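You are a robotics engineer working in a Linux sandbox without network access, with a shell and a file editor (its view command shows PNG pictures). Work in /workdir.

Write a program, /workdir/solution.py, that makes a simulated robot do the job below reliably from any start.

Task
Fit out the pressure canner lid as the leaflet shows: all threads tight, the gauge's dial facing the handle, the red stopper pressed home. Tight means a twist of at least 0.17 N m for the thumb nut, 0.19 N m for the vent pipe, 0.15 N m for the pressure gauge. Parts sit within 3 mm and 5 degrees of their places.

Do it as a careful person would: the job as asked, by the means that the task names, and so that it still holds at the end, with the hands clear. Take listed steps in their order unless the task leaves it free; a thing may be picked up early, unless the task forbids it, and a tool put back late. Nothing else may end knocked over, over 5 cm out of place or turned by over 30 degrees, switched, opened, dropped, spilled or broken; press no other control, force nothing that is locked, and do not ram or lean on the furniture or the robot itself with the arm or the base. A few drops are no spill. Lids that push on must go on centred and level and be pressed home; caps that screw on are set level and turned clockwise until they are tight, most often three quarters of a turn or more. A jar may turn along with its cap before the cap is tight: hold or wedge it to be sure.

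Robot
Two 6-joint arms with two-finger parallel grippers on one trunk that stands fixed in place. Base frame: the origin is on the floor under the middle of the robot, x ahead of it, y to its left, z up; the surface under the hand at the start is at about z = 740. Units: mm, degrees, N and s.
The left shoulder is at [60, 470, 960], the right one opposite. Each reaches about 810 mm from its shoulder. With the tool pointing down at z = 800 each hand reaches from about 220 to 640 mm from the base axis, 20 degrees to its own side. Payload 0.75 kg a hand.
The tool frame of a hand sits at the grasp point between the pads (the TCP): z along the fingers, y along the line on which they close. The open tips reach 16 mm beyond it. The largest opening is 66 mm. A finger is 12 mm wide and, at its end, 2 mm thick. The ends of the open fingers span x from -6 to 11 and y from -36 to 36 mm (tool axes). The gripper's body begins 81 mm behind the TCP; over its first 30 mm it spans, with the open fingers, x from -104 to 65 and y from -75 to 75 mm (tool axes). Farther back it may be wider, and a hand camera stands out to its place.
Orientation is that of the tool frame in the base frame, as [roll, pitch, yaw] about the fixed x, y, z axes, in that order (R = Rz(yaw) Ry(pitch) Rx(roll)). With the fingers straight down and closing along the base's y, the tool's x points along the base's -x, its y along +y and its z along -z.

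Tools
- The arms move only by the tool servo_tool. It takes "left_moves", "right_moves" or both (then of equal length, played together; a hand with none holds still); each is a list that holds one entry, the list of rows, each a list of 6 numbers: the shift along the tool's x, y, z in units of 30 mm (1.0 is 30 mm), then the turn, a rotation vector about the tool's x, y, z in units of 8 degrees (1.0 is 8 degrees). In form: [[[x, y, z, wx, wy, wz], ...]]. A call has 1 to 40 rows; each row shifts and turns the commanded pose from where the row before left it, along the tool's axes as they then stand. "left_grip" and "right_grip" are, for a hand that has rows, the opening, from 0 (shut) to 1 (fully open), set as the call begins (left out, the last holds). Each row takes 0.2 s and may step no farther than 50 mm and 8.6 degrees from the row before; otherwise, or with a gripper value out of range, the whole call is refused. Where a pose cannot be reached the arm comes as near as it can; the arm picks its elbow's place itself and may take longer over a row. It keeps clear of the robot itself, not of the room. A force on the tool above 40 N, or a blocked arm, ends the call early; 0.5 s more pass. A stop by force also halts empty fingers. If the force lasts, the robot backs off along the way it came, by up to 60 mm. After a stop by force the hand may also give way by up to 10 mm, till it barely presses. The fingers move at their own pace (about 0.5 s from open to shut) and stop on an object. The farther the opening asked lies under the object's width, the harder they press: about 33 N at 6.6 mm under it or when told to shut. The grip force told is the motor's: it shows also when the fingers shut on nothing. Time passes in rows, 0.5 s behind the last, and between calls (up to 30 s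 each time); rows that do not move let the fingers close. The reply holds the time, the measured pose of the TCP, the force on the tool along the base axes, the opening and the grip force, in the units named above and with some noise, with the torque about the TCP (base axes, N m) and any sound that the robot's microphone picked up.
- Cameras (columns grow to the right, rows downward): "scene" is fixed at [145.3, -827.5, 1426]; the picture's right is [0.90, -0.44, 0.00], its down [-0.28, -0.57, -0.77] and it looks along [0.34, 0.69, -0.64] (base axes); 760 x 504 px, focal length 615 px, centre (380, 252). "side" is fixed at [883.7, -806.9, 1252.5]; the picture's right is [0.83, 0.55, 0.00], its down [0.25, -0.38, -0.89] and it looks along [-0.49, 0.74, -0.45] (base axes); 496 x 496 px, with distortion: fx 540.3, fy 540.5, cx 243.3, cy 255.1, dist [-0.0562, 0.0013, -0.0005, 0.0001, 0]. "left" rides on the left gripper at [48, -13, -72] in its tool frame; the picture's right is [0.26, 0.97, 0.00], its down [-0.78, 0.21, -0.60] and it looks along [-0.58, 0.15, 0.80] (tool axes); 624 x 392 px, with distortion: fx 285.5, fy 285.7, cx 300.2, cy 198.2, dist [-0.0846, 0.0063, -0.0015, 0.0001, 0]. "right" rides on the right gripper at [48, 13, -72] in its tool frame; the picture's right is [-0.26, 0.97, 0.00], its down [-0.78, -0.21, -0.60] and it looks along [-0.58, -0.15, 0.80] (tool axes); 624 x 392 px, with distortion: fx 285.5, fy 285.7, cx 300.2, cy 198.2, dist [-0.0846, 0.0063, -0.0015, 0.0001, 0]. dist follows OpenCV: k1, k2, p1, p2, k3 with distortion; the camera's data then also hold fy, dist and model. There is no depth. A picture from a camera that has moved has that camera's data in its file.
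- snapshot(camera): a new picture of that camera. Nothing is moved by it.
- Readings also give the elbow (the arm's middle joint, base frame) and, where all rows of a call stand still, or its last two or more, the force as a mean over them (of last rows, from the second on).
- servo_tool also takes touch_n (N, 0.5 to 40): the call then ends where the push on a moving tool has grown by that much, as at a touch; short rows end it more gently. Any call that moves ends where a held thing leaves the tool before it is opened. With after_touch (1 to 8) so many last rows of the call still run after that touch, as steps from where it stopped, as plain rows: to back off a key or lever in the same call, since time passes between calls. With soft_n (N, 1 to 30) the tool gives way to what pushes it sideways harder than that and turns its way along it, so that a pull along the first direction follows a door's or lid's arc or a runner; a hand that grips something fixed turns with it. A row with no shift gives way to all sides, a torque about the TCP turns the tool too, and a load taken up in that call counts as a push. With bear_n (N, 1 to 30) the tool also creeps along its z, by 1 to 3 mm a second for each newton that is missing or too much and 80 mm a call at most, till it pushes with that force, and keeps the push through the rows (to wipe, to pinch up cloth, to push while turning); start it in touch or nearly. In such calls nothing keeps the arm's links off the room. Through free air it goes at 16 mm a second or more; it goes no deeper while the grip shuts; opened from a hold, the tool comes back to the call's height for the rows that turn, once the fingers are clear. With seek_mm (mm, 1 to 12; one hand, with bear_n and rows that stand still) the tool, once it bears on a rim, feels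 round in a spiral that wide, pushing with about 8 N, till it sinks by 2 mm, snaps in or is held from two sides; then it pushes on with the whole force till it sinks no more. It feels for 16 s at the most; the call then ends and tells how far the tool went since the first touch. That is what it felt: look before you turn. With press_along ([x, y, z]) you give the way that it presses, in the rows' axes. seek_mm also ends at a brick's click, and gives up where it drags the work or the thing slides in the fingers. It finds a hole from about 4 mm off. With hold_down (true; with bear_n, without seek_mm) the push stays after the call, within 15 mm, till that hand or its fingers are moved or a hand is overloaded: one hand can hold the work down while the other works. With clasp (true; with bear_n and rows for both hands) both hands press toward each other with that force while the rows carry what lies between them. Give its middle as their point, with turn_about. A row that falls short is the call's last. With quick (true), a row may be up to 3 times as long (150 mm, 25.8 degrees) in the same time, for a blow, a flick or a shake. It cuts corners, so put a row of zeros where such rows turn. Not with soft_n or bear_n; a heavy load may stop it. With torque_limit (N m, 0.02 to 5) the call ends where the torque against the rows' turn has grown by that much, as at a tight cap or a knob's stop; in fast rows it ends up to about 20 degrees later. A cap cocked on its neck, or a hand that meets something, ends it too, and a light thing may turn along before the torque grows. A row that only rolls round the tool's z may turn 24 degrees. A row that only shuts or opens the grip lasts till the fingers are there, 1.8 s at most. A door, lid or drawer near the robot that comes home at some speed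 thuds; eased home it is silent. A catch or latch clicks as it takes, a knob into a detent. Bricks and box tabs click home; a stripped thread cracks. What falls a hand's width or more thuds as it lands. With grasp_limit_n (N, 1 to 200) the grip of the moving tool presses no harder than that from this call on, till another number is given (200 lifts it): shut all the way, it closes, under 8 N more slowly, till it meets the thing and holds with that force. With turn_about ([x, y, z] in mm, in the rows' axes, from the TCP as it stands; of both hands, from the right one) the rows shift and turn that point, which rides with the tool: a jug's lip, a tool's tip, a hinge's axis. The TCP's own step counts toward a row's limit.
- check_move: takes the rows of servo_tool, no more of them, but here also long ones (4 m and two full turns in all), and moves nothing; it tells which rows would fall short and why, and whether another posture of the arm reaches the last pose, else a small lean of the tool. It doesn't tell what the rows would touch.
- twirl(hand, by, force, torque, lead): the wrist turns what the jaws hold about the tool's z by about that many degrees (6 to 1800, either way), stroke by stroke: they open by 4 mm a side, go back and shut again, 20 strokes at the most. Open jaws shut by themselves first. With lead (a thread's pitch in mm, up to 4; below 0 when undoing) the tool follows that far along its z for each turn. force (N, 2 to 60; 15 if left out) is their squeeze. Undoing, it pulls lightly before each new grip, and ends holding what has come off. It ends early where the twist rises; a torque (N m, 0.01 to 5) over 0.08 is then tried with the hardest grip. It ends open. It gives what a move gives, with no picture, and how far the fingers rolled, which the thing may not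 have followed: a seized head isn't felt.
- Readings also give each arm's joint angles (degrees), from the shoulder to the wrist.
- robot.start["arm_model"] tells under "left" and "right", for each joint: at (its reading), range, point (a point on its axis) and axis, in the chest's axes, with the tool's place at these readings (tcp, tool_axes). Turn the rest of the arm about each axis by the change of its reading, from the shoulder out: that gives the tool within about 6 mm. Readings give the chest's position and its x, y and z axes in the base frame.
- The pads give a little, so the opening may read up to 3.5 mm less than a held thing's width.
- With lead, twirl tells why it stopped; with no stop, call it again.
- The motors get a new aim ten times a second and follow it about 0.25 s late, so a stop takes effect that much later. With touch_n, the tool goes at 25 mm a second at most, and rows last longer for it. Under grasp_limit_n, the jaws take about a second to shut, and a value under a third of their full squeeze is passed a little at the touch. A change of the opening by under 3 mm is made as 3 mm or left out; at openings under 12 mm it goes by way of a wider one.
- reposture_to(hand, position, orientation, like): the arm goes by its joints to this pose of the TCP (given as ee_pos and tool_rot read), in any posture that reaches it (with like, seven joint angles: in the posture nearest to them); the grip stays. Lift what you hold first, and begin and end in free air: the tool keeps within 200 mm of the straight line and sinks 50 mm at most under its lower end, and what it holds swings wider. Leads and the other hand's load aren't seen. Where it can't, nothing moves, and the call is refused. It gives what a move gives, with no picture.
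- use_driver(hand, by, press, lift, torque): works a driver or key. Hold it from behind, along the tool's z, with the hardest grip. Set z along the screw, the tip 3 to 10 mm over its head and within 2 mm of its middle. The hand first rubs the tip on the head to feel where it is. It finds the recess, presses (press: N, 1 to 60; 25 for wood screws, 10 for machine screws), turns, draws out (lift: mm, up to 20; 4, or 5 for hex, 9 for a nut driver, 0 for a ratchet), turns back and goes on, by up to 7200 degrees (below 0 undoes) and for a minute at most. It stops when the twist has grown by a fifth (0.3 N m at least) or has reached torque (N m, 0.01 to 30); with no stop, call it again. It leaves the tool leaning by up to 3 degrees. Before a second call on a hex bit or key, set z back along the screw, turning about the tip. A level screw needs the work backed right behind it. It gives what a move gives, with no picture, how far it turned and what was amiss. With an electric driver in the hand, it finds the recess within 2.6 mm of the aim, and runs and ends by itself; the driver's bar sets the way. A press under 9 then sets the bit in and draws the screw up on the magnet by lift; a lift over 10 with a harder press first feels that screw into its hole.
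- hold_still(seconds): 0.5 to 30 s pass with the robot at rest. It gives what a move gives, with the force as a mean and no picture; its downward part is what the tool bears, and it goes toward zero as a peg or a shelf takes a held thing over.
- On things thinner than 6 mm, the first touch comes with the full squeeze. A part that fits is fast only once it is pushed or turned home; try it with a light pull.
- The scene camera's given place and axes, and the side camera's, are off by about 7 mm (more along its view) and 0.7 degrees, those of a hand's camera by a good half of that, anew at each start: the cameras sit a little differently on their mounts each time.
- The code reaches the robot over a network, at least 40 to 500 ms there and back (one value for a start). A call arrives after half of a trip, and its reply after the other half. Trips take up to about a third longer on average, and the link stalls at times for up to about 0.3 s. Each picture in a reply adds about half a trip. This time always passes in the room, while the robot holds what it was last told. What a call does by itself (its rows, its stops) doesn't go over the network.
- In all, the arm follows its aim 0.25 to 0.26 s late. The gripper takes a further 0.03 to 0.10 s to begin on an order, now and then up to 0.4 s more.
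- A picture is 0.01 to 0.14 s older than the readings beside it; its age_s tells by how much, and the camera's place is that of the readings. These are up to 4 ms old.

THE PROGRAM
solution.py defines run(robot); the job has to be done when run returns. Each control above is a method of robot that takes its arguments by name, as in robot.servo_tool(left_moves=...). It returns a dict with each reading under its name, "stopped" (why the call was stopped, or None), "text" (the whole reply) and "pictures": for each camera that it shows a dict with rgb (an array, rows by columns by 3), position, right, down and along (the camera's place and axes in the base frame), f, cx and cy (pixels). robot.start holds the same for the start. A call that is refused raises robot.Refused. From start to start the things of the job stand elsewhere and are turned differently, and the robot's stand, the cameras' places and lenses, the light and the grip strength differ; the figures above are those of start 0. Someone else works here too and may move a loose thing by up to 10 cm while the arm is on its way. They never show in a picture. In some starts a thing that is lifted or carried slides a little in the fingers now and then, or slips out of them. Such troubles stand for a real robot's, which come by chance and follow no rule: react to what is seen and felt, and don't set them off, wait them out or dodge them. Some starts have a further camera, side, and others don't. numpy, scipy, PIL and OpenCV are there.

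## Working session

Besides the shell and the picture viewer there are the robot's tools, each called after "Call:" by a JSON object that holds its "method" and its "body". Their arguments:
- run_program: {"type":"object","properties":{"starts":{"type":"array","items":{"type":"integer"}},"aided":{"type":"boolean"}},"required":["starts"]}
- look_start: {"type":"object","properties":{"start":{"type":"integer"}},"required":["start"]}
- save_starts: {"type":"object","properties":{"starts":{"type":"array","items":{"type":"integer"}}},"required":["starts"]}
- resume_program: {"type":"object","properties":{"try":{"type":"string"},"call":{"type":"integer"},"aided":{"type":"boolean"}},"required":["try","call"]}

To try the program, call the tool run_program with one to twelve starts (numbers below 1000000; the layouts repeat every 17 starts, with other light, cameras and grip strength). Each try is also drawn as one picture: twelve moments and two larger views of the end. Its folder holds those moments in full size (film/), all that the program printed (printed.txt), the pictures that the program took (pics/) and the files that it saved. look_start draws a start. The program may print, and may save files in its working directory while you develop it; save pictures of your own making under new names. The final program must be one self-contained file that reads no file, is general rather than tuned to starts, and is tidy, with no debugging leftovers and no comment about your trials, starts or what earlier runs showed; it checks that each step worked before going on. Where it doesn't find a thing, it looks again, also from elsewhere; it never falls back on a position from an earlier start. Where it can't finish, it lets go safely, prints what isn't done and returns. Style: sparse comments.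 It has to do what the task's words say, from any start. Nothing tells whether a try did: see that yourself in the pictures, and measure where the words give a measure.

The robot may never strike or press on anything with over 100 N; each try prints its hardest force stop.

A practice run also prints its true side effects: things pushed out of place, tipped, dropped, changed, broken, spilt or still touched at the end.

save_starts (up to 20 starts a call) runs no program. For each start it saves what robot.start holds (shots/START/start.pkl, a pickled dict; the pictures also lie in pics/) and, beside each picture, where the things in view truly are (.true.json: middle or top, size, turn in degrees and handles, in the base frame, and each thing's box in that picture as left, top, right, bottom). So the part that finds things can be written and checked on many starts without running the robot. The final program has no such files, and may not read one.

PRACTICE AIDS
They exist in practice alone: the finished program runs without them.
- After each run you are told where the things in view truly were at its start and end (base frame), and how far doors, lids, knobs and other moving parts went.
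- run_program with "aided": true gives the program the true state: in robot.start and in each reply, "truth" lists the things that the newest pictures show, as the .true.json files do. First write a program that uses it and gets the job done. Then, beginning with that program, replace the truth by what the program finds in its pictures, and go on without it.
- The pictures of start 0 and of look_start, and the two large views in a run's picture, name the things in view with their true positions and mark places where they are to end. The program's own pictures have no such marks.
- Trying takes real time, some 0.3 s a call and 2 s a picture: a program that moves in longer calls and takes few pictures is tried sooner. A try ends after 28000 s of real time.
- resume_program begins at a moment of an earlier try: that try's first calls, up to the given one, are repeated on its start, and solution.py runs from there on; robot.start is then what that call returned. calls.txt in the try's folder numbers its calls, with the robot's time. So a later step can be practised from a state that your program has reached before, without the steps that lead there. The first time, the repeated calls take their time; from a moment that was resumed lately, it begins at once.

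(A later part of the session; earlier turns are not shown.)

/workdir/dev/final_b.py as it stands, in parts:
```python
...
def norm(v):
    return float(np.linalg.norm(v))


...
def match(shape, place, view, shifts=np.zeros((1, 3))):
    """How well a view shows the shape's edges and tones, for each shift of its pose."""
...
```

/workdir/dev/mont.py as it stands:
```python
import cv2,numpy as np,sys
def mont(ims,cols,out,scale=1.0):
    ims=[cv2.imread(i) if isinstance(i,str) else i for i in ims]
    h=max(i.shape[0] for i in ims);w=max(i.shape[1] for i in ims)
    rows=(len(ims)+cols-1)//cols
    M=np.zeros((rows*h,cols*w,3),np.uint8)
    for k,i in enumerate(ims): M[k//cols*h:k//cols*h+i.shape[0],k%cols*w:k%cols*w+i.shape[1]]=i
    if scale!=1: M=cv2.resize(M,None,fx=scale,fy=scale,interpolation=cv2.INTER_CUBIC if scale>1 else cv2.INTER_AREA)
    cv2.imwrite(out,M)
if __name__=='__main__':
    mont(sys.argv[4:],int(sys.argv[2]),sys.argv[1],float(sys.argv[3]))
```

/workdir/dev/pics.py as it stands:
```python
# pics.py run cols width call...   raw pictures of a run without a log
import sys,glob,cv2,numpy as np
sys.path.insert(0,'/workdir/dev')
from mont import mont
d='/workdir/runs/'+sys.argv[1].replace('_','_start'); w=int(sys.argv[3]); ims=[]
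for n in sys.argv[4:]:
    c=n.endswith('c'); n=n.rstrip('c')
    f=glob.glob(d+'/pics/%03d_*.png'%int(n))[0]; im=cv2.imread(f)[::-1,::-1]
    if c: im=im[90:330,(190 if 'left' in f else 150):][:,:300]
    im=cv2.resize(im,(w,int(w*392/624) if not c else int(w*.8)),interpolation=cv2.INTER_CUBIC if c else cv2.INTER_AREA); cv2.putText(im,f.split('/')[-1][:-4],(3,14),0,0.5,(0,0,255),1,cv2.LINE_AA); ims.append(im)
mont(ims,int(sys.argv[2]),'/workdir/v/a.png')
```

View /workdir/v/a.png

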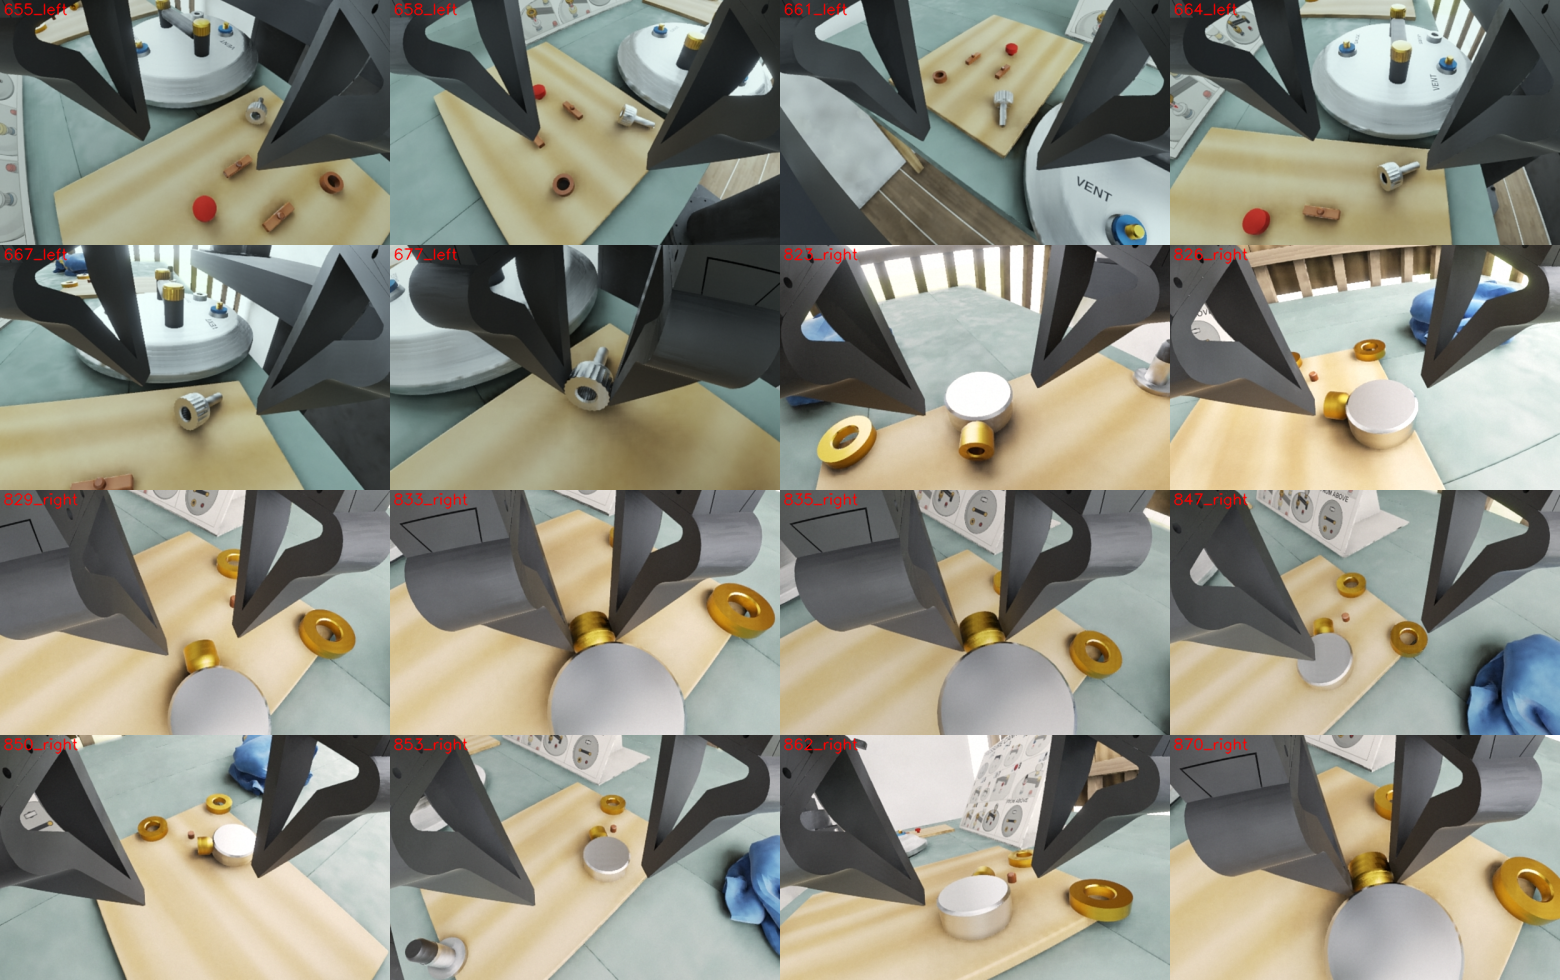

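```bash
cd /workdir && sed -n 825,850p runs/037_start1712/calls.txt; cat src/c_arm.py; ls runs/037_start1712/film
```

```text
825 1283.7 s reposture_to
826 1287.0 s servo_tool
827 1287.1 s snapshot
828 1290.2 s servo_tool
829 1291.0 s reposture_to
830 1292.4 s servo_tool
831 1292.6 s snapshot
832 1294.3 s servo_tool
833 1294.4 s snapshot
834 1295.7 s servo_tool
835 1297.1 s servo_tool
836 1298.7 s servo_tool
837 1299.7 s servo_tool
838 1302.3 s servo_tool
839 1302.4 s snapshot
840 1306.9 s servo_tool
841 1307.7 s reposture_to
842 1312.9 s servo_tool
843 1313.7 s reposture_to
844 1314.8 s servo_tool
845 1314.9 s snapshot
846 1317.1 s servo_tool
847 1318.2 s servo_tool
848 1319.0 s servo_tool
849 1320.0 s servo_tool
850 1321.3 s servo_tool


# ---------------------------------------------------------------- moving an arm

FULL_OPENING = 66.0
STIFFNESS = np.array([0.75, 4.6, 4.0, 0.18, 0.65, 0.18])
SMALLEST_STEP = np.array([0.03, 0.06, 0.12, 0.08, 0.1, 0.2])


class Stopped(Trouble):
    """The robot ended a move early."""


class Friction:
    """How far each joint's aim must lead it: the middle and half-width of its dead band, learnt on the way."""

    def __init__(self, chain):
        self.chain = chain
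        self.band = np.array([[0, 0.12], [0.55, 0.4], [0.1, 0.42], [0, 0.15], [-0.1, 0.25], [0, 0.22]])
        self.doubt = np.tile(np.diag([0.5, 0.3]), (6, 1, 1))

    def lead(self, q, way):
        lead = self.band[:, 0] + way * self.band[:, 1]
        lead[1] += (0.06 * way[1] - 0.13) * self.chain.gravity(q)[1]
        return lead

    def travelled(self, distance):
        self.doubt[:, 0, 0] = np.minimum(self.doubt[:, 0, 0] + 0.02 + (distance / 300) ** 2, 1.0)
        self.doubt[:, 1, 1] = np.minimum(self.doubt[:, 1, 1] + 0.004 + (distance / 1200) ** 2, 0.3)

    def learn(self, q, way, lag):
        surprise = np.clip(lag - self.lead(q, way), -0.7, 0.7)
        for j in np.flatnonzero(way):
            seen = np.array([1.0, way[j]])
            gain = self.doubt[j] @ seen / (seen @ self.doubt[j] @ seen + 1)
            self.band[j] += gain * surprise[j]
            self.doubt[j] -= np.outer(gain, seen @ self.doubt[j])
        self.band[:, 1] = np.maximum(self.band[:, 1], 0.04)


class Arm:
    """Moves one arm to true poses."""

    def __init__(self, robot, hand):
        self.robot, self.hand, self.model = robot, hand, ArmModel(hand)
        self.chain, self.side = self.model.chain, self.model.chain.side
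        self.friction, self.snaps = Friction(self.chain), 0
        self.read(robot.start)
        self.aim, self.aim_known, self.parked = self.q.copy(), False, False

    def read(self, reply):
        axes = Rotation.from_euler('xyz', reply[self.hand + '_tool_rot'], degrees=True).as_matrix()
        self.q = self.chain.solve(pose(reply[self.hand + '_ee_pos'], axes))
        self.opening, self.reply = float(reply[self.hand + '_grip_width']), reply
        self.force, self.torque = (np.array(reply[self.hand + name]) for name in ('_ft_force', '_ft_torque'))
        self.snaps += 'snap' in (reply.get('heard') or '')

    @property
    def tool(self):
        return self.model.tool(self.q)

    def look(self):
        reply = self.robot.snapshot(camera=self.hand)
        view = View(reply['pictures'][self.hand], self.model, self.opening)
        self.q = view.q
        return view

    def send(self, aims, opening=None, **options):
        """Plays the joints' aims as rows."""
        rows, last = [], self.chain.forward(self.aim)
        for aim in aims:
            goal = self.chain.forward(aim)
            step = inverse(last) @ goal
            shift, turn = norm(step[:3, 3]), rotvec(step[:3, :3])
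            parts = int(max(shift / 49, norm(turn) / (23.5 if shift + norm(turn[:2]) < 1e-6 else 8.5))) + 1
            for target in [blend(last, goal, (k + 1) / parts) for k in range(parts)]:
                step, last = inverse(last) @ target, target
                rows.append(np.r_[step[:3, 3] / 30, rotvec(step[:3, :3]) / 8].round(9).tolist())
        if opening is not None:
            options[self.hand + '_grip'] = float(np.clip(opening / FULL_OPENING, 0, 1))
        for k in range(0, len(rows), 40):
            self.read(self.robot.servo_tool(**{self.hand + '_moves': [rows[k:k + 40]]}, **options))
            if self.reply['stopped'] or 'out of reach' in self.reply['text']:
                self.aim, self.aim_known = self.q.copy(), False
                raise Stopped(self.reply['stopped'] or 'a pose is out of reach')
        self.aim = np.array(aims[-1])

    def anchor(self):
        """In free air: sets the commanded pose, which drifts in long turns and is uncertain after a stop."""
        aim = self.aim if self.aim_known else self.resting()
        goal = self.chain.forward(aim)
        try:
            self.read(self.robot.reposture_to(
                hand=self.hand, position=goal[:3, 3].tolist(), like=np.insert(aim, 2, 0).tolist(),
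                orientation=Rotation.from_matrix(goal[:3, :3]).as_euler('xyz', degrees=True).tolist()))
        except self.robot.Refused:
            note('REFUSED', traceback.format_exc()[-200:])
            return
        self.aim, self.aim_known = aim, not self.reply['stopped']
        if self.reply['stopped']:
            raise Stopped(self.reply['stopped'])

    def resting(self):
        return self.q + self.friction.lead(self.q, np.zeros(6))

    def bend(self, q, force, twist=0.0):
        """How far the aims must lead the soft joints for a force at the tool and a twist about the vertical."""
        tool, points, axes = self.chain.frames(q)
        return ((np.cross(tool[:3, 3] - points, force) / 1000 + twist * EZ) * axes).sum(1) / STIFFNESS

    def follow(self, path, opening=None, free=True, rest=0, extra=0.0, anchor=False, **options):
        """Runs through joint angles, one a row. Joints that need not move are left slack."""
        aims, start = [], self.tool
        last, way, run = self.q, np.zeros(6), np.zeros(6)
        for q in np.array(path):
            step = q - last
            moving = np.abs(step) > SMALLEST_STEP * np.where(np.sign(step) == way, 0, 1)
            run = np.where(moving, np.where(np.sign(step) == way, run, 0) + np.abs(step), run)
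            way, last = np.where(moving, np.sign(step), way), np.where(moving, q, last)
            aims.append(last + self.friction.lead(last, way) + extra)
        self.send(aims + aims[-1:] * rest, opening, **options)
        if anchor:
            self.anchor()
        self.friction.travelled(norm(self.tool[:3, 3] - start[:3, 3]))
        if free and self.aim_known:
            self.friction.learn(last, way * (run > 0.4) * (np.abs(step) < 2.5 + 3 * rest), self.aim - self.q)

    def line(self, goal, pace=25.0, start=None):
        """Joint angles along a straight way of the tool."""
        start = self.tool if start is None else start
        step = inverse(start) @ goal
        parts = int(max(norm(step[:3, 3]) / pace, norm(rotvec(step[:3, :3])) / min(pace / 2, 7.5))) + 1
        path = np.array([self.model.motor_angles(blend(start, goal, (k + 1) / parts)) for k in range(parts)])
        if path[:, 2].min() < JOINT_LOW[2] - 8 or np.abs(np.diff(path, axis=0)).max(initial=0) > 60:
            raise Trouble('a pose is beyond the reach of the %s arm' % self.hand)
        return path

    def sweep(self, goal, pace=45.0, start=None):
        """Joint angles along a straight way of the joints."""
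        start = self.q if start is None else start
        tools = [self.chain.forward(start + (goal - start) * share) for share in np.linspace(0, 1, 7)]
        steps = [inverse(a) @ b for a, b in zip(tools, tools[1:])]
        parts = int(6 * max(max(norm(s[:3, 3]) / pace, norm(rotvec(s[:3, :3])) / 7.8) for s in steps)) + 1
        return [start + (goal - start) * (k + 1) / parts for k in range(parts)]

    def lifted(self, q, height):
        """Joint angles with the arm raised from the shoulder, so that the tool is at least this high."""
        while self.chain.forward(q)[2, 3] < height and q[1] > JOINT_LOW[1] + 10:
            q = q - 1.5 * np.eye(6)[1]
        return q

    def move(self, goal, pace=25.0, opening=None, free=True, rest=0):
        self.follow(self.line(goal, pace), opening, free, rest)

    def settle(self, goal, point=(0, 0, 0), within=0.8, height=2.0, tries=4):
        """Corrects until a point of the tool is where the goal has it."""
        for _ in range(tries):
            miss = apply(goal, point) - apply(self.tool, point)
            if norm(miss[:2]) < within and abs(miss[2]) < height and turn_between(goal, self.tool) < 1.5:
                return True
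            self.move(goal, rest=1)
        return False

    def grip(self, opening, force=200.0):
        self.send([self.aim], opening, grasp_limit_n=force)
        return self.opening

    def push(self, tool, force):
        """Bears straight down, from the height that the tool has got to on the vertical through a pose."""
        q = self.model.motor_angles(shifted(tool, (self.tool - tool)[2, 3] * EZ))
        bend = self.bend(q, -force * EZ)
        self.send([q + self.friction.lead(q, np.sign(bend) * (np.abs(bend) > 0.01)) + bend] * 2)

    def relax(self):
        self.send([self.resting()])

    def roll(self, angle):
        """Turns the wrist clockwise, as seen from behind the hand."""
        parts = int(abs(angle) / 23) + 1
        self.send([self.aim - self.side * angle * (k + 1) / parts * np.eye(6)[5] for k in range(parts)])

    def circle(self, angle, point, rest=0):
        """Turns the tool clockwise about the vertical through a point, and keeps the push that it has."""
        turns = np.linspace(0, -angle, int(abs(angle) / 8) + 2)
        path = np.array([self.model.motor_angles(turned(self.tool, turn * EZ, point)) for turn in turns])
        aims = list(self.aim + wrap(path[1:] - path[0]))
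        self.send(aims + aims[-1:] * rest)
00_0s.png
01_40s.png
02_95s.png
03_200s.png
04_310s.png
05_475s.png
06_657s.png
07_1000s.png
08_1171s.png
09_1368s.png
10_1685s.png
11_1890s.png
```

```bash
cd /workdir && python3 - <<'E'
import glob,os
d='runs/037_start1712'
L=[l.split() for l in open(d+'/calls.txt')]
S=[int(l[0]) for l in L if l[3]=='snapshot']
P=sorted(int(os.path.basename(f).split('_')[0]) for f in glob.glob(d+'/pics/*.png') if not os.path.basename(f).startswith('000'))
print(len(S),len(P))
m=dict(zip(P,S))
for p in P:
    if 780<p<880: print(p,m[p],end=' | ')
print()
for l in L[m[835]-8:m[847]+1]: print(*l)
E
cat dev/e15.py; cat dev/mk.sh; cat dev/raw.py
```

```text
194 194
782 732 | 801 750 | 823 772 | 826 775 | 829 778 | 833 782 | 835 784 | 847 795 | 850 798 | 853 801 | 856 804 | 859 807 | 862 810 | 865 813 | 870 818 | 872 820 | 875 823 | 879 827 | 
777 1217.2 s reposture_to
778 1217.3 s snapshot
779 1218.8 s servo_tool
780 1220.2 s servo_tool
781 1221.2 s servo_tool
782 1221.3 s snapshot
783 1223.8 s servo_tool
784 1223.9 s snapshot
785 1226.0 s servo_tool
786 1226.8 s servo_tool
787 1227.7 s servo_tool
788 1228.5 s servo_tool
789 1229.5 s servo_tool
790 1230.9 s servo_tool
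791 1233.2 s servo_tool
792 1234.0 s reposture_to
793 1235.7 s servo_tool
794 1236.5 s reposture_to
795 1236.7 s snapshot
796 1239.8 s servo_tool
def experiment(r):
    b=Job(r); b.work(); print('done',len(b.done))
#!/bin/bash
cd /workdir; cat src/*.py dev/rec.py "$@" > solution.py; python3 -c "import ast;ast.parse(open('solution.py').read())"
exec(open('/workdir/dev/lib.py').read())
def raw(run):
    """views of an unlogged run by call, calibrated afresh, and the scene of its survey"""
    d='/workdir/runs/'+run.replace('_','_start'); st=pickle.load(open('/workdir/shots/%s/start.pkl'%run.split('_')[1],'rb')); mod={h:ArmModel(h) for h in HANDS}; V={}
    for h in HANDS: mod[h].camera_offset=View(st['pictures'][h],mod[h],66).given[:3,3]-st[h+'_ee_pos']
    for f in glob.glob(d+'/pics/*.png'):
        n,c=os.path.basename(f)[:-4].split('_')
        if int(n) and c in HANDS: V[int(n)]=View(dict(json.load(open(f[:-4]+'.json')),rgb=cv2.imread(f)[...,::-1].copy()),mod[c],66.); mask_fingers(V[int(n)],5)
    S=[V[k] for k in sorted(V)[:24]]; cache='/workdir/dev/data/raw_%s.pkl'%run
    if not os.path.exists(cache):
        adjust(S,*feature_tracks(S,[cv2.erode(v.clear,np.uint8(disc(7)))>0 for v in S]))
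        for h in HANDS: mod[h].grey=middle_grey([v for v in S if v.model is mod[h]])
        sc=Scene(); sc.read(S); pickle.dump(([(mod[h].values,mod[h].grey) for h in HANDS],sc.lid,sc.ground,sc.floor,sc.table,[p.place for p in sc.parts]),open(cache,'wb'))
    sc=Scene(); c,sc.lid,sc.ground,sc.floor,sc.table,pl=pickle.load(open(cache,'rb'))
    for p,q in zip(sc.parts,pl): p.place=q
    for h,(a,b) in zip(HANDS,c): mod[h].values,mod[h].grey=a,b
    for v in V.values(): v.update()
    return V,sc,st,mod
```

```bash
cd /workdir && cat runs/035_start1707/printed.txt; grep -l "force on the tool" runs/0[23]*/printed.txt runs/0[23]*/notes.txt 2>/dev/null; grep -h -B2 -A3 "force on the tool" runs/02[5-9]*/notes.txt runs/03*/notes.txt | cut -c1-220 | head -80; cp solution.py /tmp/keep_b.py; cmp solution.py dev/final_b.py
```

```text
Setback: stopped in row 1 (right hand): the force on the tool passed its limit at 40 N (the readings are from after the stop); the commanded pose is now the measured one
runs/027_start10/printed.txt
runs/035_start1707/printed.txt
runs/037_start1712/printed.txt
runs/027_start10/notes.txt
#1008 1958s press 19 [0.9 -1.8 -0.4] [14.4 16.6 22.2]
#1009 1959s press 22 [0.8 -1.9 -0.5] [0.7 0.3 23.9]
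#1010 1961s !! stopped in row 2 (right hand): the force on the tool passed its limit at 40 N (the readings are from after the stop); the commanded pose is now the measured one 
#1010 1961s TROUBLE stopped in row 2 (right hand): the force on the tool passed its limit at 40 N (the readings are from after the stop); the commanded pose is now the measured one
#1017 1972s STEP stopper
#1017 1972s travel right 0 40.37 [485.4 -47.4 844.2] [39.8 59.0 36.7 17.6 79.1 -85.1]
#1020 1976s travel right 0 29.70 [479.6 -65.9 833.5] [34.1 45.6 70.7 40.5 52.7 -89.9]
```

Call:
{"method": "save_starts", "body": {"starts": [1712,1707]}}

```text
shots/1712: start.pkl, pics/000_scene.true.json, pics/000_right.true.json, pics/000_left.true.json, pics/000_side.true.json
shots/1707: start.pkl, pics/000_scene.true.json, pics/000_right.true.json, pics/000_left.true.json, pics/000_side.true.json
```

```bash
cd /workdir && cat > solution.py <<'E'
def run(robot):
    print(robot.start['text'])
    for camera in ('right', 'scene', 'side'):
        try:
            robot.snapshot(camera=camera)
        except Exception as e:
            print(e)
    print(robot.hold_still(seconds=1)['text'])
E
```

```text
(no output)
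```

Call:
{"method": "resume_program", "body": {"try": "037_start1712", "call": 785, "aided": true}}

```text
start 1712: the program ran to its end; ended at 1228 s after 4 calls; force stops 1, the hardest at 40 N; side effects: none; picture: runs/039_start1712/film.png
truly, at the start (base frame, mm): canner lid middle [451.0, -3.0, 780.0], turned -91.0 degrees; bridge handle middle [576.0, 344.0, 767.0], turned 136.0 degrees; sealing washer middle [427.0, 320.0, 759.0], turned -92.0 degrees; sealing washer middle [425.0, 260.0, 759.0], turned -92.0 degrees; pressure regulator middle [308.0, -312.0, 773.0], turned 177.0 degrees; weight ring middle [592.0, -272.0, 755.0], turned 96.0 degrees; weight ring middle [582.0, -384.0, 755.0], turned -92.0 degrees; thumb nut middle [430.0, 195.0, 758.0], turned 134.0 degrees; thumb nut middle [273.0, 337.0, 748.0], turned 98.0 degrees; vent pipe middle [355.0, 209.0, 759.0], turned -161.0 degrees; pressure gauge middle [477.0, -360.0, 761.0], turned -26.0 degrees; safety stopper middle [480.0, 275.0, 759.0], turned 110.0 degrees; canner parts board middle [455.0, -280.0, 749.0], turned -90.0 degrees; canner parts board middle [456.0, 289.0, 751.0], turned -92.0 degrees; canner lid leaflet middle [728.0, 12.0, 873.0], turned -90.0 degrees
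truly, at the end (base frame, mm): canner lid middle [357.0, 33.0, 780.0], turned -88.0 degrees; bridge handle middle [356.0, 33.0, 793.0], turned 92.0 degrees; sealing washer middle [284.0, 61.0, 784.0], turned 120.0 degrees; sealing washer middle [433.0, 36.0, 784.0], turned -1.0 degrees; pressure regulator middle [308.0, -312.0, 773.0], turned 177.0 degrees; weight ring middle [592.0, -272.0, 755.0], turned 96.0 degrees; weight ring middle [582.0, -384.0, 755.0], turned -92.0 degrees; thumb nut middle [355.0, 91.0, 818.0], turned -16.0 degrees; thumb nut middle [359.0, -25.0, 818.0], turned -129.0 degrees; vent pipe middle [284.0, 61.0, 808.0], turned -44.0 degrees; pressure gauge middle [504.0, -335.0, 761.0], turned -31.0 degrees; safety stopper middle [480.0, 275.0, 759.0], turned 110.0 degrees; canner parts board middle [455.0, -280.0, 749.0], turned -90.0 degrees; blue t-shirt middle [635.0, -566.0, 768.0], its own corners (two of the hem, then the upper outer ends) [[572.0, -548.0, 742.0], [601.0, -635.0, 742.0], [631.0, -662.0, 741.0], [591.0, -484.0, 741.0]], the middle of its top edge [735.0, -587.0, 742.0], 20% lying open; canner parts board middle [456.0, 289.0, 751.0], turned -92.0 degrees; canner lid leaflet middle [728.0, 12.0, 873.0], turned -90.0 degrees
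clock: 1226.0
left_ee_pos: [246.5, 454.9, 1027.8]
left_tool_rot: [178.2, 0.1, -178.6]
left_ft_force: [0.1, -0.1, 0.7]
left_ft_torque: [0.0, -0.01, -0.02]
left_grip_width: 36.5
left_finger_force: 0.0
left_joint angles: [6.5, -32.7, 0.0, 126.0, -1.8, 86.9, 8.0]
left_elbow: [-51.0, 483.0, 1245.1]
right_ee_pos: [510.4, -325.8, 881.0]
right_tool_rot: [-175.3, 8.4, -119.7]
right_ft_force: [-5.7, -1.2, -0.8]
right_ft_torque: [0.13, -0.17, -0.03]
right_grip_width: 0.0
right_finger_force: 22.4
right_joint angles: [16.8, 23.1, 0.0, 93.6, 2.9, 54.0, -44.7]
right_elbow: [225.1, -419.9, 1212.9]
right joints allow a turn about the tool's z of: [220.0, -130.0]
chest position: [0.1, 0.0, 959.8]
chest axes: [[1.0, 0.0, 0.0], [0.0, 1.0, 0.0], [0.0, 0.0, 1.0]]
stops so far: 1, the hardest at 40 N
stopped in row 3 (right hand): the held thing left the tool; the commanded pose is now the measured one
clock: 1228.2
left_ee_pos: [246.5, 454.9, 1027.8]
left_tool_rot: [178.2, 0.1, -178.6]
left_ft_force: [0.0, 0.2, 0.4]
left_mean force: [0.02, -0.15, -0.23]
left_ft_torque: [0.0, 0.01, 0.0]
left_grip_width: 36.5
left_finger_force: 0.1
left_joint angles: [6.5, -32.7, 0.0, 126.0, -1.8, 86.9, 8.0]
left_elbow: [-51.0, 483.0, 1245.1]
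right_ee_pos: [510.6, -325.7, 881.3]
right_tool_rot: [-175.3, 8.4, -119.7]
right_ft_force: [-5.8, -1.2, -0.6]
right_mean force: [-5.21, -1.63, -1.03]
right_ft_torque: [0.14, -0.19, -0.02]
right_grip_width: 0.0
right_finger_force: 21.5
right_joint angles: [16.8, 23.1, 0.0, 93.5, 2.9, 54.0, -44.7]
right_elbow: [225.1, -419.9, 1212.9]
chest position: [0.1, 0.0, 959.8]
chest axes: [[1.0, 0.0, 0.0], [0.0, 1.0, 0.0], [0.0, 0.0, 1.0]]
stops so far: 1, the hardest at 40 N
```

```bash
cd /workdir && cp dev/final_b.py solution.py; cat > dev/cl.py <<'E'
# cl.py run picfrom picto : calls between pictures
import glob,os,sys
d='/workdir/runs/'+sys.argv[1].replace('_','_start')
L=[l.split() for l in open(d+'/calls.txt')]
P=sorted((int(os.path.basename(f).split('_')[0]),os.path.basename(f).split('_')[1][0].upper()) for f in glob.glob(d+'/pics/*.png') if not os.path.basename(f).startswith('000'))
k=0;t=0;line=''
for l in L:
    dt=float(l[1])-t;t=float(l[1])
    if l[3]=='snapshot':
        if int(sys.argv[2])<=P[k][0]<=int(sys.argv[3]): print(line,'-> #%s pic %d%s %.0fs'%(l[0],*P[k],t))
        k+=1;line=''
    else: line+=' %s%.1f'%('R'*(l[3][0]=='r'),dt)
E
python3 dev/cl.py 037_1712 680 826; python3 dev/pics.py 037_1712 4 390 683 693 699 705 722 734 746 764 782 801
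```

```text
 2.4 -> #632 pic 680L 1000s
 5.4 R0.8 -> #635 pic 683L 1007s
 4.0 R0.8 3.3 -> #639 pic 687R 1015s
 3.1 R0.8 1.4 -> #643 pic 691R 1020s
 1.8 -> #645 pic 693R 1022s
 1.5 1.4 1.4 1.0 2.5 -> #651 pic 699R 1030s
 4.3 R0.8 7.4 R0.8 1.3 -> #657 pic 705R 1045s
 2.1 1.0 1.0 1.1 1.0 0.8 1.1 0.8 0.8 0.8 3.0 R0.8 1.5 R0.8 1.0 -> #673 pic 722R 1063s
 2.0 1.0 1.1 1.0 1.0 1.6 0.8 1.0 1.3 1.0 1.0 -> #685 pic 734R 1076s
 2.6 1.8 1.8 1.9 1.9 1.6 0.8 1.0 1.3 3.5 R0.8 -> #697 pic 746R 1095s
 1.5 1.0 1.4 1.0 1.9 1.8 1.8 1.8 1.9 1.9 1.5 0.8 1.0 1.3 3.4 R0.8 -> #714 pic 764R 1120s
 2.1 1.2 1.0 1.0 1.1 2.0 1.8 1.8 1.8 1.9 1.8 1.4 0.9 1.1 0.8 3.5 R0.8 -> #732 pic 782R 1146s
 2.0 1.4 1.0 1.0 1.0 1.9 1.8 1.8 1.8 1.9 1.8 1.4 0.8 1.2 0.9 3.5 R0.8 -> #750 pic 801R 1172s
 1.5 1.4 1.0 1.1 1.8 1.9 1.8 1.8 1.8 1.6 1.4 1.6 1.4 2.1 2.0 2.0 0.8 1.0 2.0 5.4 R0.8 -> #772 pic 823R 1208s
 3.7 R0.8 -> #775 pic 826R 1213s
```

View /workdir/v/a.png

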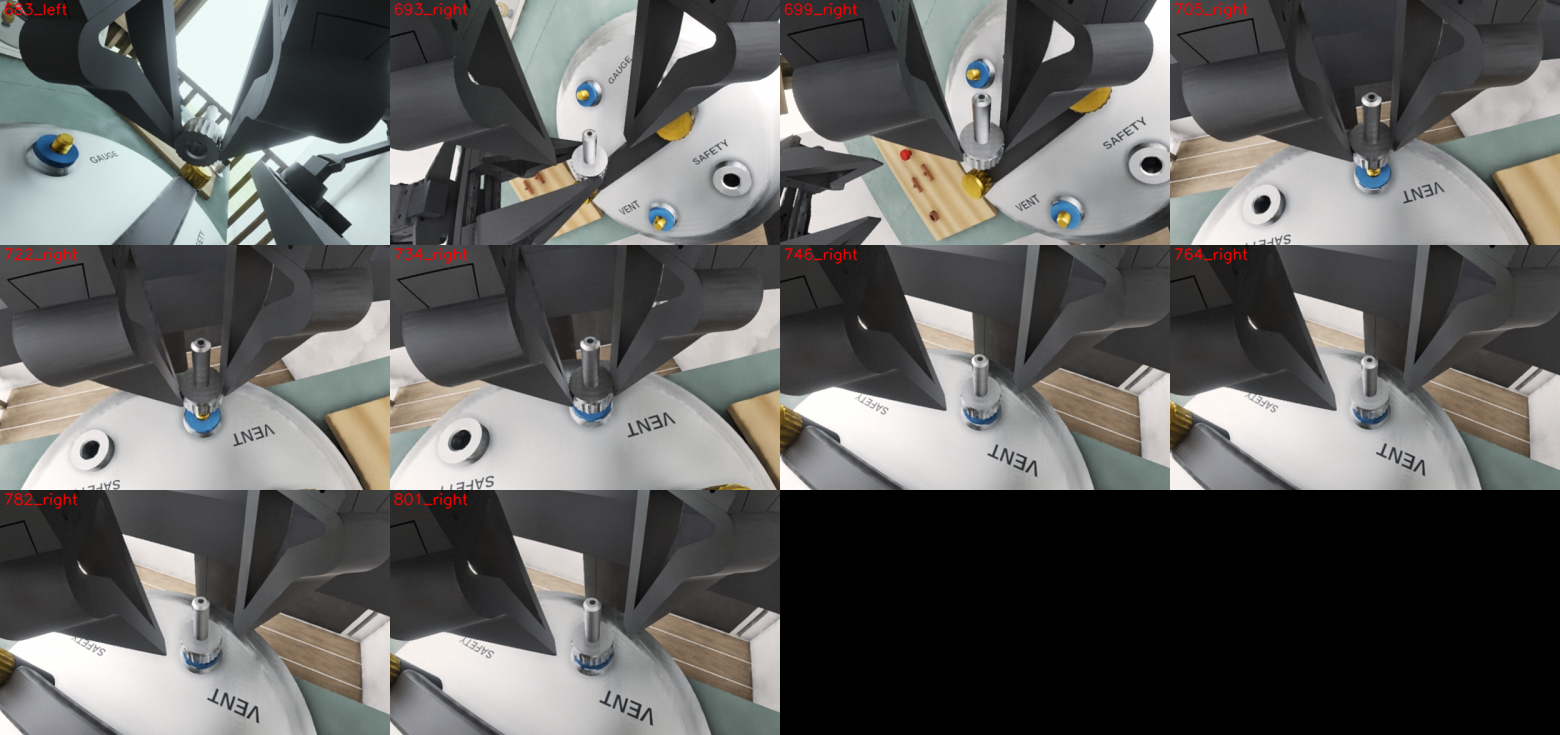

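```bash
cd /workdir && python3 - <<'E'
import re,glob,numpy as np
rows=[]
for f in sorted(glob.glob('runs/02[7-9]*/notes.txt')+glob.glob('runs/03*/notes.txt')):
    for l in open(f):
        m=re.match(r'#(\d+) \d+s insert (.*?) (\d) (\[.*\])',l)
        if m:
            V=[np.array(x.split(),float) for x in re.findall(r'\[(.*?)\]',m[4])]
            if len(V)==6: rows.append((f.split('/')[1],m[1],m[2],m[3],[v[2] for v in V[:5]],V[5]))
print(len(rows))
for r in rows:
    if np.linalg.norm(r[5])>15 or r[4][-1]>-4: print(*r)
E
```

```text
288
027_start10 408 second thumb nut 0 [np.float64(4.6), np.float64(-0.6), np.float64(-2.4), np.float64(-2.7), np.float64(-2.8)] [ 8.7 -9.2 12.5]
027_start10 686 vent pipe 0 [np.float64(3.4), np.float64(-0.2), np.float64(-0.5), np.float64(-2.1), np.float64(-2.1)] [-2.6 -3.1 12. ]
027_start10 820 gauge 0 [np.float64(2.4), np.float64(2.4), np.float64(-0.4), np.float64(-2.0), np.float64(-2.0)] [ 0.6 -1.5 11.9]
027_start10 983 stopper 0 [np.float64(3.6), np.float64(3.1), np.float64(-1.0), np.float64(-3.1), np.float64(-3.7)] [-0.8  0.2  9.2]
027_start12 369 second thumb nut 0 [np.float64(3.0), np.float64(1.3), np.float64(-1.0), np.float64(-3.3), np.float64(-3.4)] [ 6.4  6.8 11.8]
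027_start12 638 vent pipe 0 [np.float64(2.2), np.float64(-2.0), np.float64(-2.0), np.float64(-2.0), np.float64(-2.1)] [ -4.7 -10.4   8.3]
027_start12 1058 gauge 0 [np.float64(3.4), np.float64(-0.6), np.float64(-3.3), np.float64(-3.4), np.float64(-3.4)] [ 16.4 -19.2  -2.3]
027_start12 1338 gauge 0 [np.float64(2.4), np.float64(0.9), np.float64(-1.0), np.float64(-3.3), np.float64(-3.3)] [-16.   18.    4.9]
027_start12 1666 first weight ring 0 [np.float64(2.3), np.float64(-2.7), np.float64(-2.8), np.float64(-5.8), np.float64(-9.6)] [-10.  -15.1  -1.1]
027_start2 698 vent pipe 0 [np.float64(3.9), np.float64(-1.5), np.float64(-1.6), np.float64(-1.5), np.float64(-1.7)] [-8.4 -8.2  7. ]
027_start2 835 gauge 0 [np.float64(3.9), np.float64(0.6), np.float64(0.5), np.float64(-1.8), np.float64(-1.8)] [-1.9  2.6 10.8]
027_start2 1092 stopper 0 [np.float64(4.2), np.float64(1.3), np.float64(-0.5), np.float64(-2.1), np.float64(-2.4)] [-5.1 10.   5.5]
027_start3 728 vent pipe 0 [np.float64(5.3), np.float64(-0.9), np.float64(-2.1), np.float64(-2.2), np.float64(-2.2)] [ 3.7  4.9 12.7]
027_start4 601 vent pipe 0 [np.float64(2.4), np.float64(-0.7), np.float64(-0.8), np.float64(-2.8), np.float64(-1.3)] [ 5.3  9.3 -1.7]
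027_start4 611 vent pipe 1 [np.float64(-0.3), np.float64(-2.2), np.float64(-2.1), np.float64(-3.2), np.float64(-3.2)] [ -6.6 -15.7   4.8]
027_start4 745 gauge 0 [np.float64(3.7), np.float64(-0.5), np.float64(-1.5), np.float64(-5.7), np.float64(-5.6)] [-10.4  13.4   1.4]
027_start4 998 regulator 0 [np.float64(-0.7), np.float64(-1.1), np.float64(-1.1), np.float64(-5.3), np.float64(-11.4)] [ -8.7 -15.6  -0.8]
027_start6 420 second thumb nut 0 [np.float64(3.1), np.float64(0.7), np.float64(-4.3), np.float64(-4.2), np.float64(-4.2)] [ 15.  -15.    0.6]
027_start6 682 vent pipe 0 [np.float64(1.4), np.float64(1.0), np.float64(-2.3), np.float64(-4.6), np.float64(-4.6)] [-10.8 -13.4   2.9]
027_start6 814 gauge 0 [np.float64(3.4), np.float64(-1.0), np.float64(-1.5), np.float64(-2.8), np.float64(-2.9)] [-0.2 -0.1  9.9]
027_start8 108 handle 0 [np.float64(7.1), np.float64(-1.3), np.float64(-1.7), np.float64(-5.5), np.float64(-10.1)] [-11.9  10.1   0.8]
027_start8 683 vent pipe 0 [np.float64(3.4), np.float64(2.3), np.float64(0.3), np.float64(-2.6), np.float64(-2.7)] [-5.5 -6.9  6.1]
027_start9 356 first thumb nut 0 [np.float64(3.7), np.float64(3.9), np.float64(-2.6), np.float64(-6.2), np.float64(-6.1)] [-12.3  18.8   1.6]
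027_start9 788 gauge 0 [np.float64(3.3), np.float64(-0.5), np.float64(-0.5), np.float64(-0.8), np.float64(-0.8)] [-2.1 -1.9  9.2]
027_start9 794 gauge 1 [np.float64(4.7), np.float64(1.4), np.float64(0.3), np.float64(-0.9), np.float64(-0.9)] [-14.1 -15.2   9.2]
027_start9 801 gauge 2 [np.float64(3.4), np.float64(1.8), np.float64(1.7), np.float64(1.5), np.float64(0.4)] [ 5.7  6.6 11.9]
027_start9 809 gauge 3 [np.float64(4.5), np.float64(4.1), np.float64(1.5), np.float64(1.3), np.float64(1.1)] [ 3.5  2.3 13.5]
027_start9 819 gauge 4 [np.float64(2.3), np.float64(-0.9), np.float64(-1.0), np.float64(-1.0), np.float64(-1.0)] [ 1.1  2.8 10.5]
027_start9 1097 gauge 0 [np.float64(5.0), np.float64(1.0), np.float64(-3.0), np.float64(-3.0), np.float64(-3.1)] [4.2 2.2 8.1]
027_start9 1251 stopper 0 [np.float64(1.8), np.float64(0.2), np.float64(-1.6), np.float64(-5.6), np.float64(-5.7)] [-7.9 20.3  4.4]
028_start17 705 vent pipe 0 [np.float64(4.3), np.float64(0.6), np.float64(-1.7), np.float64(-1.7), np.float64(-1.8)] [-2.3 -3.2 12.3]
028_start17 862 gauge 0 [np.float64(4.8), np.float64(1.6), np.float64(-2.3), np.float64(-2.3), np.float64(-2.5)] [10.6  8.8  6.1]
028_start17 1034 stopper 0 [np.float64(2.8), np.float64(1.9), np.float64(-1.2), np.float64(-1.4), np.float64(-2.5)] [-9.3 17.5  5. ]
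028_start18 109 handle 0 [np.float64(-1.0), np.float64(0.2), np.float64(-1.1), np.float64(-9.4), np.float64(-11.0)] [-11.   13.3   0.5]
028_start18 541 washer of the vent 0 [np.float64(2.6), np.float64(2.4), np.float64(-1.2), np.float64(-1.3), np.float64(-1.3)] [-3.2  6.8  9.3]
028_start18 548 washer of the vent 1 [np.float64(3.4), np.float64(2.2), np.float64(-1.4), np.float64(-1.5), np.float64(-1.4)] [ 1.4 -1.2 11. ]
028_start18 555 washer of the vent 2 [np.float64(2.2), np.float64(2.4), np.float64(-0.4), np.float64(-1.9), np.float64(-2.0)] [-6.4 11.7 11.3]
028_start18 661 washer of the gauge 0 [np.float64(2.5), np.float64(1.8), np.float64(-4.1), np.float64(-5.4), np.float64(-11.1)] [-8.7 16.4  2. ]
028_start18 724 vent pipe 0 [np.float64(4.8), np.float64(0.8), np.float64(-1.2), np.float64(-3.2), np.float64(-3.3)] [ 0.1  0.1 11.2]
028_start18 855 gauge 0 [np.float64(4.1), np.float64(-0.1), np.float64(-2.1), np.float64(-3.6), np.float64(-3.6)] [  7.  -11.    9.1]
028_start22 673 vent pipe 0 [np.float64(5.1), np.float64(0.7), np.float64(-2.4), np.float64(-2.4), np.float64(-2.7)] [ 0.3  2.4 13.6]
028_start22 804 gauge 0 [np.float64(4.1), np.float64(-1.1), np.float64(-3.4), np.float64(-3.5), np.float64(-3.5)] [-8.9 10.1  5. ]
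028_start22 959 stopper 0 [np.float64(3.1), np.float64(-0.3), np.float64(-0.5), np.float64(-4.4), np.float64(-4.4)] [-8.1 15.1  5.7]
028_start24 356 second thumb nut 0 [np.float64(5.2), np.float64(-0.2), np.float64(-2.1), np.float64(-4.4), np.float64(-4.5)] [  5.9 -12.8   9.7]
028_start24 631 vent pipe 0 [np.float64(4.2), np.float64(-0.0), np.float64(-2.8), np.float64(-2.8), np.float64(-2.9)] [ 2.4  6.7 11.6]
028_start30 511 washer of the gauge 0 [np.float64(3.6), np.float64(1.4), np.float64(-1.1), np.float64(-1.4), np.float64(-2.9)] [-0.1  0.6 13.2]
028_start30 556 washer of the vent 0 [np.float64(3.2), np.float64(0.6), np.float64(-0.9), np.float64(-1.8), np.float64(-3.2)] [-3.1  8.5 18.1]
028_start30 665 vent pipe 0 [np.float64(2.5), np.float64(0.8), np.float64(0.4), np.float64(-4.1), np.float64(-4.2)] [ 5.2 14.4  5.2]
028_start30 801 gauge 0 [np.float64(2.5), np.float64(0.7), np.float64(-0.0), np.float64(-0.2), np.float64(-3.7)] [ 2.7 -2.4  8.8]
028_start30 1016 stopper 0 [np.float64(3.0), np.float64(2.9), np.float64(0.7), np.float64(0.6), np.float64(0.3)] [ 2.6 -1.4 14.5]
028_start30 1023 stopper 1 [np.float64(2.2), np.float64(0.9), np.float64(-0.2), np.float64(-0.3), np.float64(-0.7)] [ 2.3 -1.7 15. ]
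028_start30 1029 stopper 2 [np.float64(4.4), np.float64(1.8), np.float64(1.0), np.float64(0.9), np.float64(0.9)] [ 2.1 -2.1 15.5]
028_start30 1041 stopper 3 [np.float64(2.8), np.float64(0.2), np.float64(-0.2), np.float64(-0.5), np.float64(-0.9)] [-0.3  2.5 13.9]
028_start30 1051 stopper 4 [np.float64(2.1), np.float64(1.2), np.float64(0.7), np.float64(0.6), np.float64(0.6)] [ 1.   2.7 15.8]
028_start30 1058 stopper 5 [np.float64(2.1), np.float64(1.9), np.float64(1.1), np.float64(1.0), np.float64(1.0)] [-4.3  8.7 13.1]
028_start30 1069 stopper 6 [np.float64(4.7), np.float64(0.2), np.float64(-1.1), np.float64(-1.1), np.float64(-1.3)] [-2.6  4.9 13.2]
028_start31 108 handle 0 [np.float64(4.9), np.float64(0.2), np.float64(-1.8), np.float64(-7.8), np.float64(-8.2)] [-15.5  14.2   0. ]
028_start31 677 washer of the gauge 0 [np.float64(3.0), np.float64(-0.6), np.float64(-2.5), np.float64(-5.5), np.float64(-9.9)] [-13.   12.2   1.5]
028_start31 735 vent pipe 0 [np.float64(3.6), np.float64(0.2), np.float64(-0.4), np.float64(-3.0), np.float64(-3.0)] [0.1 0.6 8. ]
028_start32 578 washer of the vent 0 [np.float64(3.0), np.float64(2.2), np.float64(-0.4), np.float64(-0.9), np.float64(-1.2)] [-2.   3.1 14.8]
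028_start32 588 washer of the vent 1 [np.float64(2.1), np.float64(1.4), np.float64(0.2), np.float64(0.2), np.float64(0.3)] [-0.9  1.3 15.1]
028_start32 598 washer of the vent 2 [np.float64(3.8), np.float64(0.6), np.float64(-2.8), np.float64(-7.1), np.float64(-10.9)] [-10.2  14.3   2.1]
028_start32 660 vent pipe 0 [np.float64(1.0), np.float64(-2.6), np.float64(-2.6), np.float64(-2.6), np.float64(-2.8)] [ 4.1  8.9 12.4]
028_start33 418 second thumb nut 0 [np.float64(6.7), np.float64(2.1), np.float64(-0.8), np.float64(-2.5), np.float64(-2.7)] [-1.2  2.2  8.6]
028_start33 643 washer of the vent 0 [np.float64(2.4), np.float64(1.2), np.float64(-0.8), np.float64(-0.9), np.float64(-1.2)] [-5.3  9.9 16.5]
028_start33 692 washer of the gauge 0 [np.float64(3.7), np.float64(0.2), np.float64(-1.2), np.float64(-4.7), np.float64(-10.2)] [-13.3  11.9   4.5]
028_start33 760 vent pipe 0 [np.float64(4.1), np.float64(0.5), np.float64(0.1), np.float64(-2.8), np.float64(-2.9)] [ 8.1 13.7  8.9]
034_start31 105 handle 0 [np.float64(2.7), np.float64(-0.4), np.float64(-5.2), np.float64(-8.4), np.float64(-13.5)] [ 19.1 -18.6  -2.4]
034_start31 413 second thumb nut 0 [np.float64(3.9), np.float64(3.4), np.float64(-1.8), np.float64(-4.9), np.float64(-5.2)] [  8.7 -10.   10.8]
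034_start31 685 vent pipe 0 [np.float64(4.0), np.float64(1.8), np.float64(-0.4), np.float64(-3.4), np.float64(-3.4)] [ 2.5  3.6 11.3]
034_start31 815 gauge 0 [np.float64(4.2), np.float64(1.6), np.float64(-0.2), np.float64(-0.9), np.float64(-3.8)] [ 1.2 -3.7  6.9]
034_start31 1067 stopper 0 [np.float64(3.3), np.float64(0.9), np.float64(-1.3), np.float64(-1.8), np.float64(-2.2)] [-3.9  6.8  7.2]
034_start33 428 second thumb nut 0 [np.float64(2.6), np.float64(1.7), np.float64(-1.0), np.float64(-4.9), np.float64(-4.8)] [-11.8  10.8   2.6]
034_start36 834 gauge 0 [np.float64(5.4), np.float64(0.2), np.float64(-0.5), np.float64(-3.1), np.float64(-3.1)] [-2.9  5.1  5.8]
034_start36 1071 stopper 0 [np.float64(2.7), np.float64(0.5), np.float64(-2.7), np.float64(-5.7), np.float64(-6.1)] [  7.3 -14.3   2.6]
034_start38 609 vent pipe 0 [np.float64(2.4), np.float64(-1.2), np.float64(-3.0), np.float64(-3.2), np.float64(-3.0)] [-2.6 -7.3 -2.1]
034_start38 773 gauge 0 [np.float64(3.7), np.float64(3.6), np.float64(-1.4), np.float64(-3.1), np.float64(-3.2)] [ 3.5 -3.7  8.5]
034_start38 949 stopper 0 [np.float64(3.3), np.float64(2.5), np.float64(-0.8), np.float64(-1.5), np.float64(-1.8)] [-1.7  2.   9.4]
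034_start38 958 stopper 1 [np.float64(1.9), np.float64(2.5), np.float64(1.8), np.float64(-0.6), np.float64(-0.9)] [-4.6  6.4 10.3]
034_start38 1123 second weight ring 0 [np.float64(1.7), np.float64(0.9), np.float64(-5.2), np.float64(-7.4), np.float64(-12.2)] [ -7.7 -13.5   0.2]
034_start42 415 second thumb nut 0 [np.float64(3.5), np.float64(1.1), np.float64(-1.1), np.float64(-5.1), np.float64(-5.1)] [-10.2  11.1   2.9]
034_start42 687 vent pipe 0 [np.float64(4.8), np.float64(2.9), np.float64(-3.3), np.float64(-3.3), np.float64(-3.4)] [-12.2 -12.    6.9]
034_start42 829 gauge 0 [np.float64(3.3), np.float64(0.0), np.float64(-0.3), np.float64(-2.7), np.float64(-2.7)] [-1.8  4.6  8.5]
034_start42 1133 regulator 0 [np.float64(2.7), np.float64(0.7), np.float64(-6.1), np.float64(-6.3), np.float64(-11.0)] [ -6.4 -14.4  -0.2]
034_start44 107 handle 0 [np.float64(2.5), np.float64(2.5), np.float64(1.7), np.float64(1.2), np.float64(1.0)] [ 6.8 -2.8 12.5]
034_start44 247 first thumb nut 0 [np.float64(2.2), np.float64(-0.5), np.float64(-1.4), np.float64(-4.7), np.float64(-4.8)] [  6.7 -11.3   9.3]
034_start44 670 washer of the vent 0 [np.float64(5.6), np.float64(-0.4), np.float64(-1.0), np.float64(-2.0), np.float64(-2.5)] [ 0.  -2.  12.2]
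034_start44 743 vent pipe 0 [np.float64(5.8), np.float64(-1.1), np.float64(-2.1), np.float64(-2.4), np.float64(-2.5)] [ 3.3  2.5 13. ]
034_start44 879 gauge 0 [np.float64(4.1), np.float64(0.7), np.float64(-1.9), np.float64(-2.0), np.float64(-2.0)] [-1.4  3.5  9.4]
034_start44 1031 stopper 0 [np.float64(2.2), np.float64(0.1), np.float64(-0.4), np.float64(-3.8), np.float64(-4.7)] [-11.6  11.    6. ]
034_start45 421 first thumb nut 0 [np.float64(4.3), np.float64(1.0), np.float64(-0.3), np.float64(-5.2), np.float64(-5.2)] [-11.1 -14.5   2.9]
034_start45 593 washer of the vent 0 [np.float64(3.9), np.float64(1.8), np.float64(0.4), np.float64(0.2), np.float64(0.4)] [-1.2  1.9  9.6]
034_start45 647 washer of the gauge 0 [np.float64(3.0), np.float64(0.2), np.float64(-1.7), np.float64(-1.7), np.float64(-1.8)] [-14.5  22.4  10.6]
034_start45 657 washer of the gauge 1 [np.float64(3.1), np.float64(-2.3), np.float64(-2.2), np.float64(-2.7), np.float64(-2.9)] [-9.6 13.2 11.7]
034_start45 728 vent pipe 0 [np.float64(3.4), np.float64(-0.2), np.float64(-2.6), np.float64(-3.3), np.float64(-3.4)] [-0.7 -0.5 14.9]
034_start45 883 gauge 0 [np.float64(2.0), np.float64(-0.7), np.float64(-0.7), np.float64(-2.2), np.float64(-2.3)] [-8.6 -8.   8. ]
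034_start45 1048 stopper 0 [np.float64(3.1), np.float64(-0.2), np.float64(-2.6), np.float64(-2.8), np.float64(-3.0)] [-2.1  3.2  9.6]
034_start46 360 second thumb nut 0 [np.float64(3.3), np.float64(0.9), np.float64(-0.8), np.float64(-2.1), np.float64(-4.1)] [ -8.6 -11.5   6.6]
034_start46 512 washer of the vent 0 [np.float64(4.5), np.float64(1.1), np.float64(-0.3), np.float64(-1.3), np.float64(-1.6)] [-5.4  9.2 18.3]
034_start46 625 vent pipe 0 [np.float64(2.9), np.float64(2.2), np.float64(2.2), np.float64(-2.0), np.float64(-2.0)] [-3.1 -6.   2.9]
034_start46 759 gauge 0 [np.float64(1.7), np.float64(2.1), np.float64(-1.3), np.float64(-2.5), np.float64(-3.8)] [ 5.7 -6.6 10.5]
034_start46 1043 first weight ring 0 [np.float64(3.0), np.float64(1.7), np.float64(-2.9), np.float64(-8.5), np.float64(-9.7)] [-11.2 -17.2  -1.5]
```

```bash
cd /workdir && python3 dev/cl.py 035_1707 0 2000 | awk '{print}' | sed -n 25,200p | grep -n "0.8 0.8" | cut -c1-200
```

```text
(no output)
```

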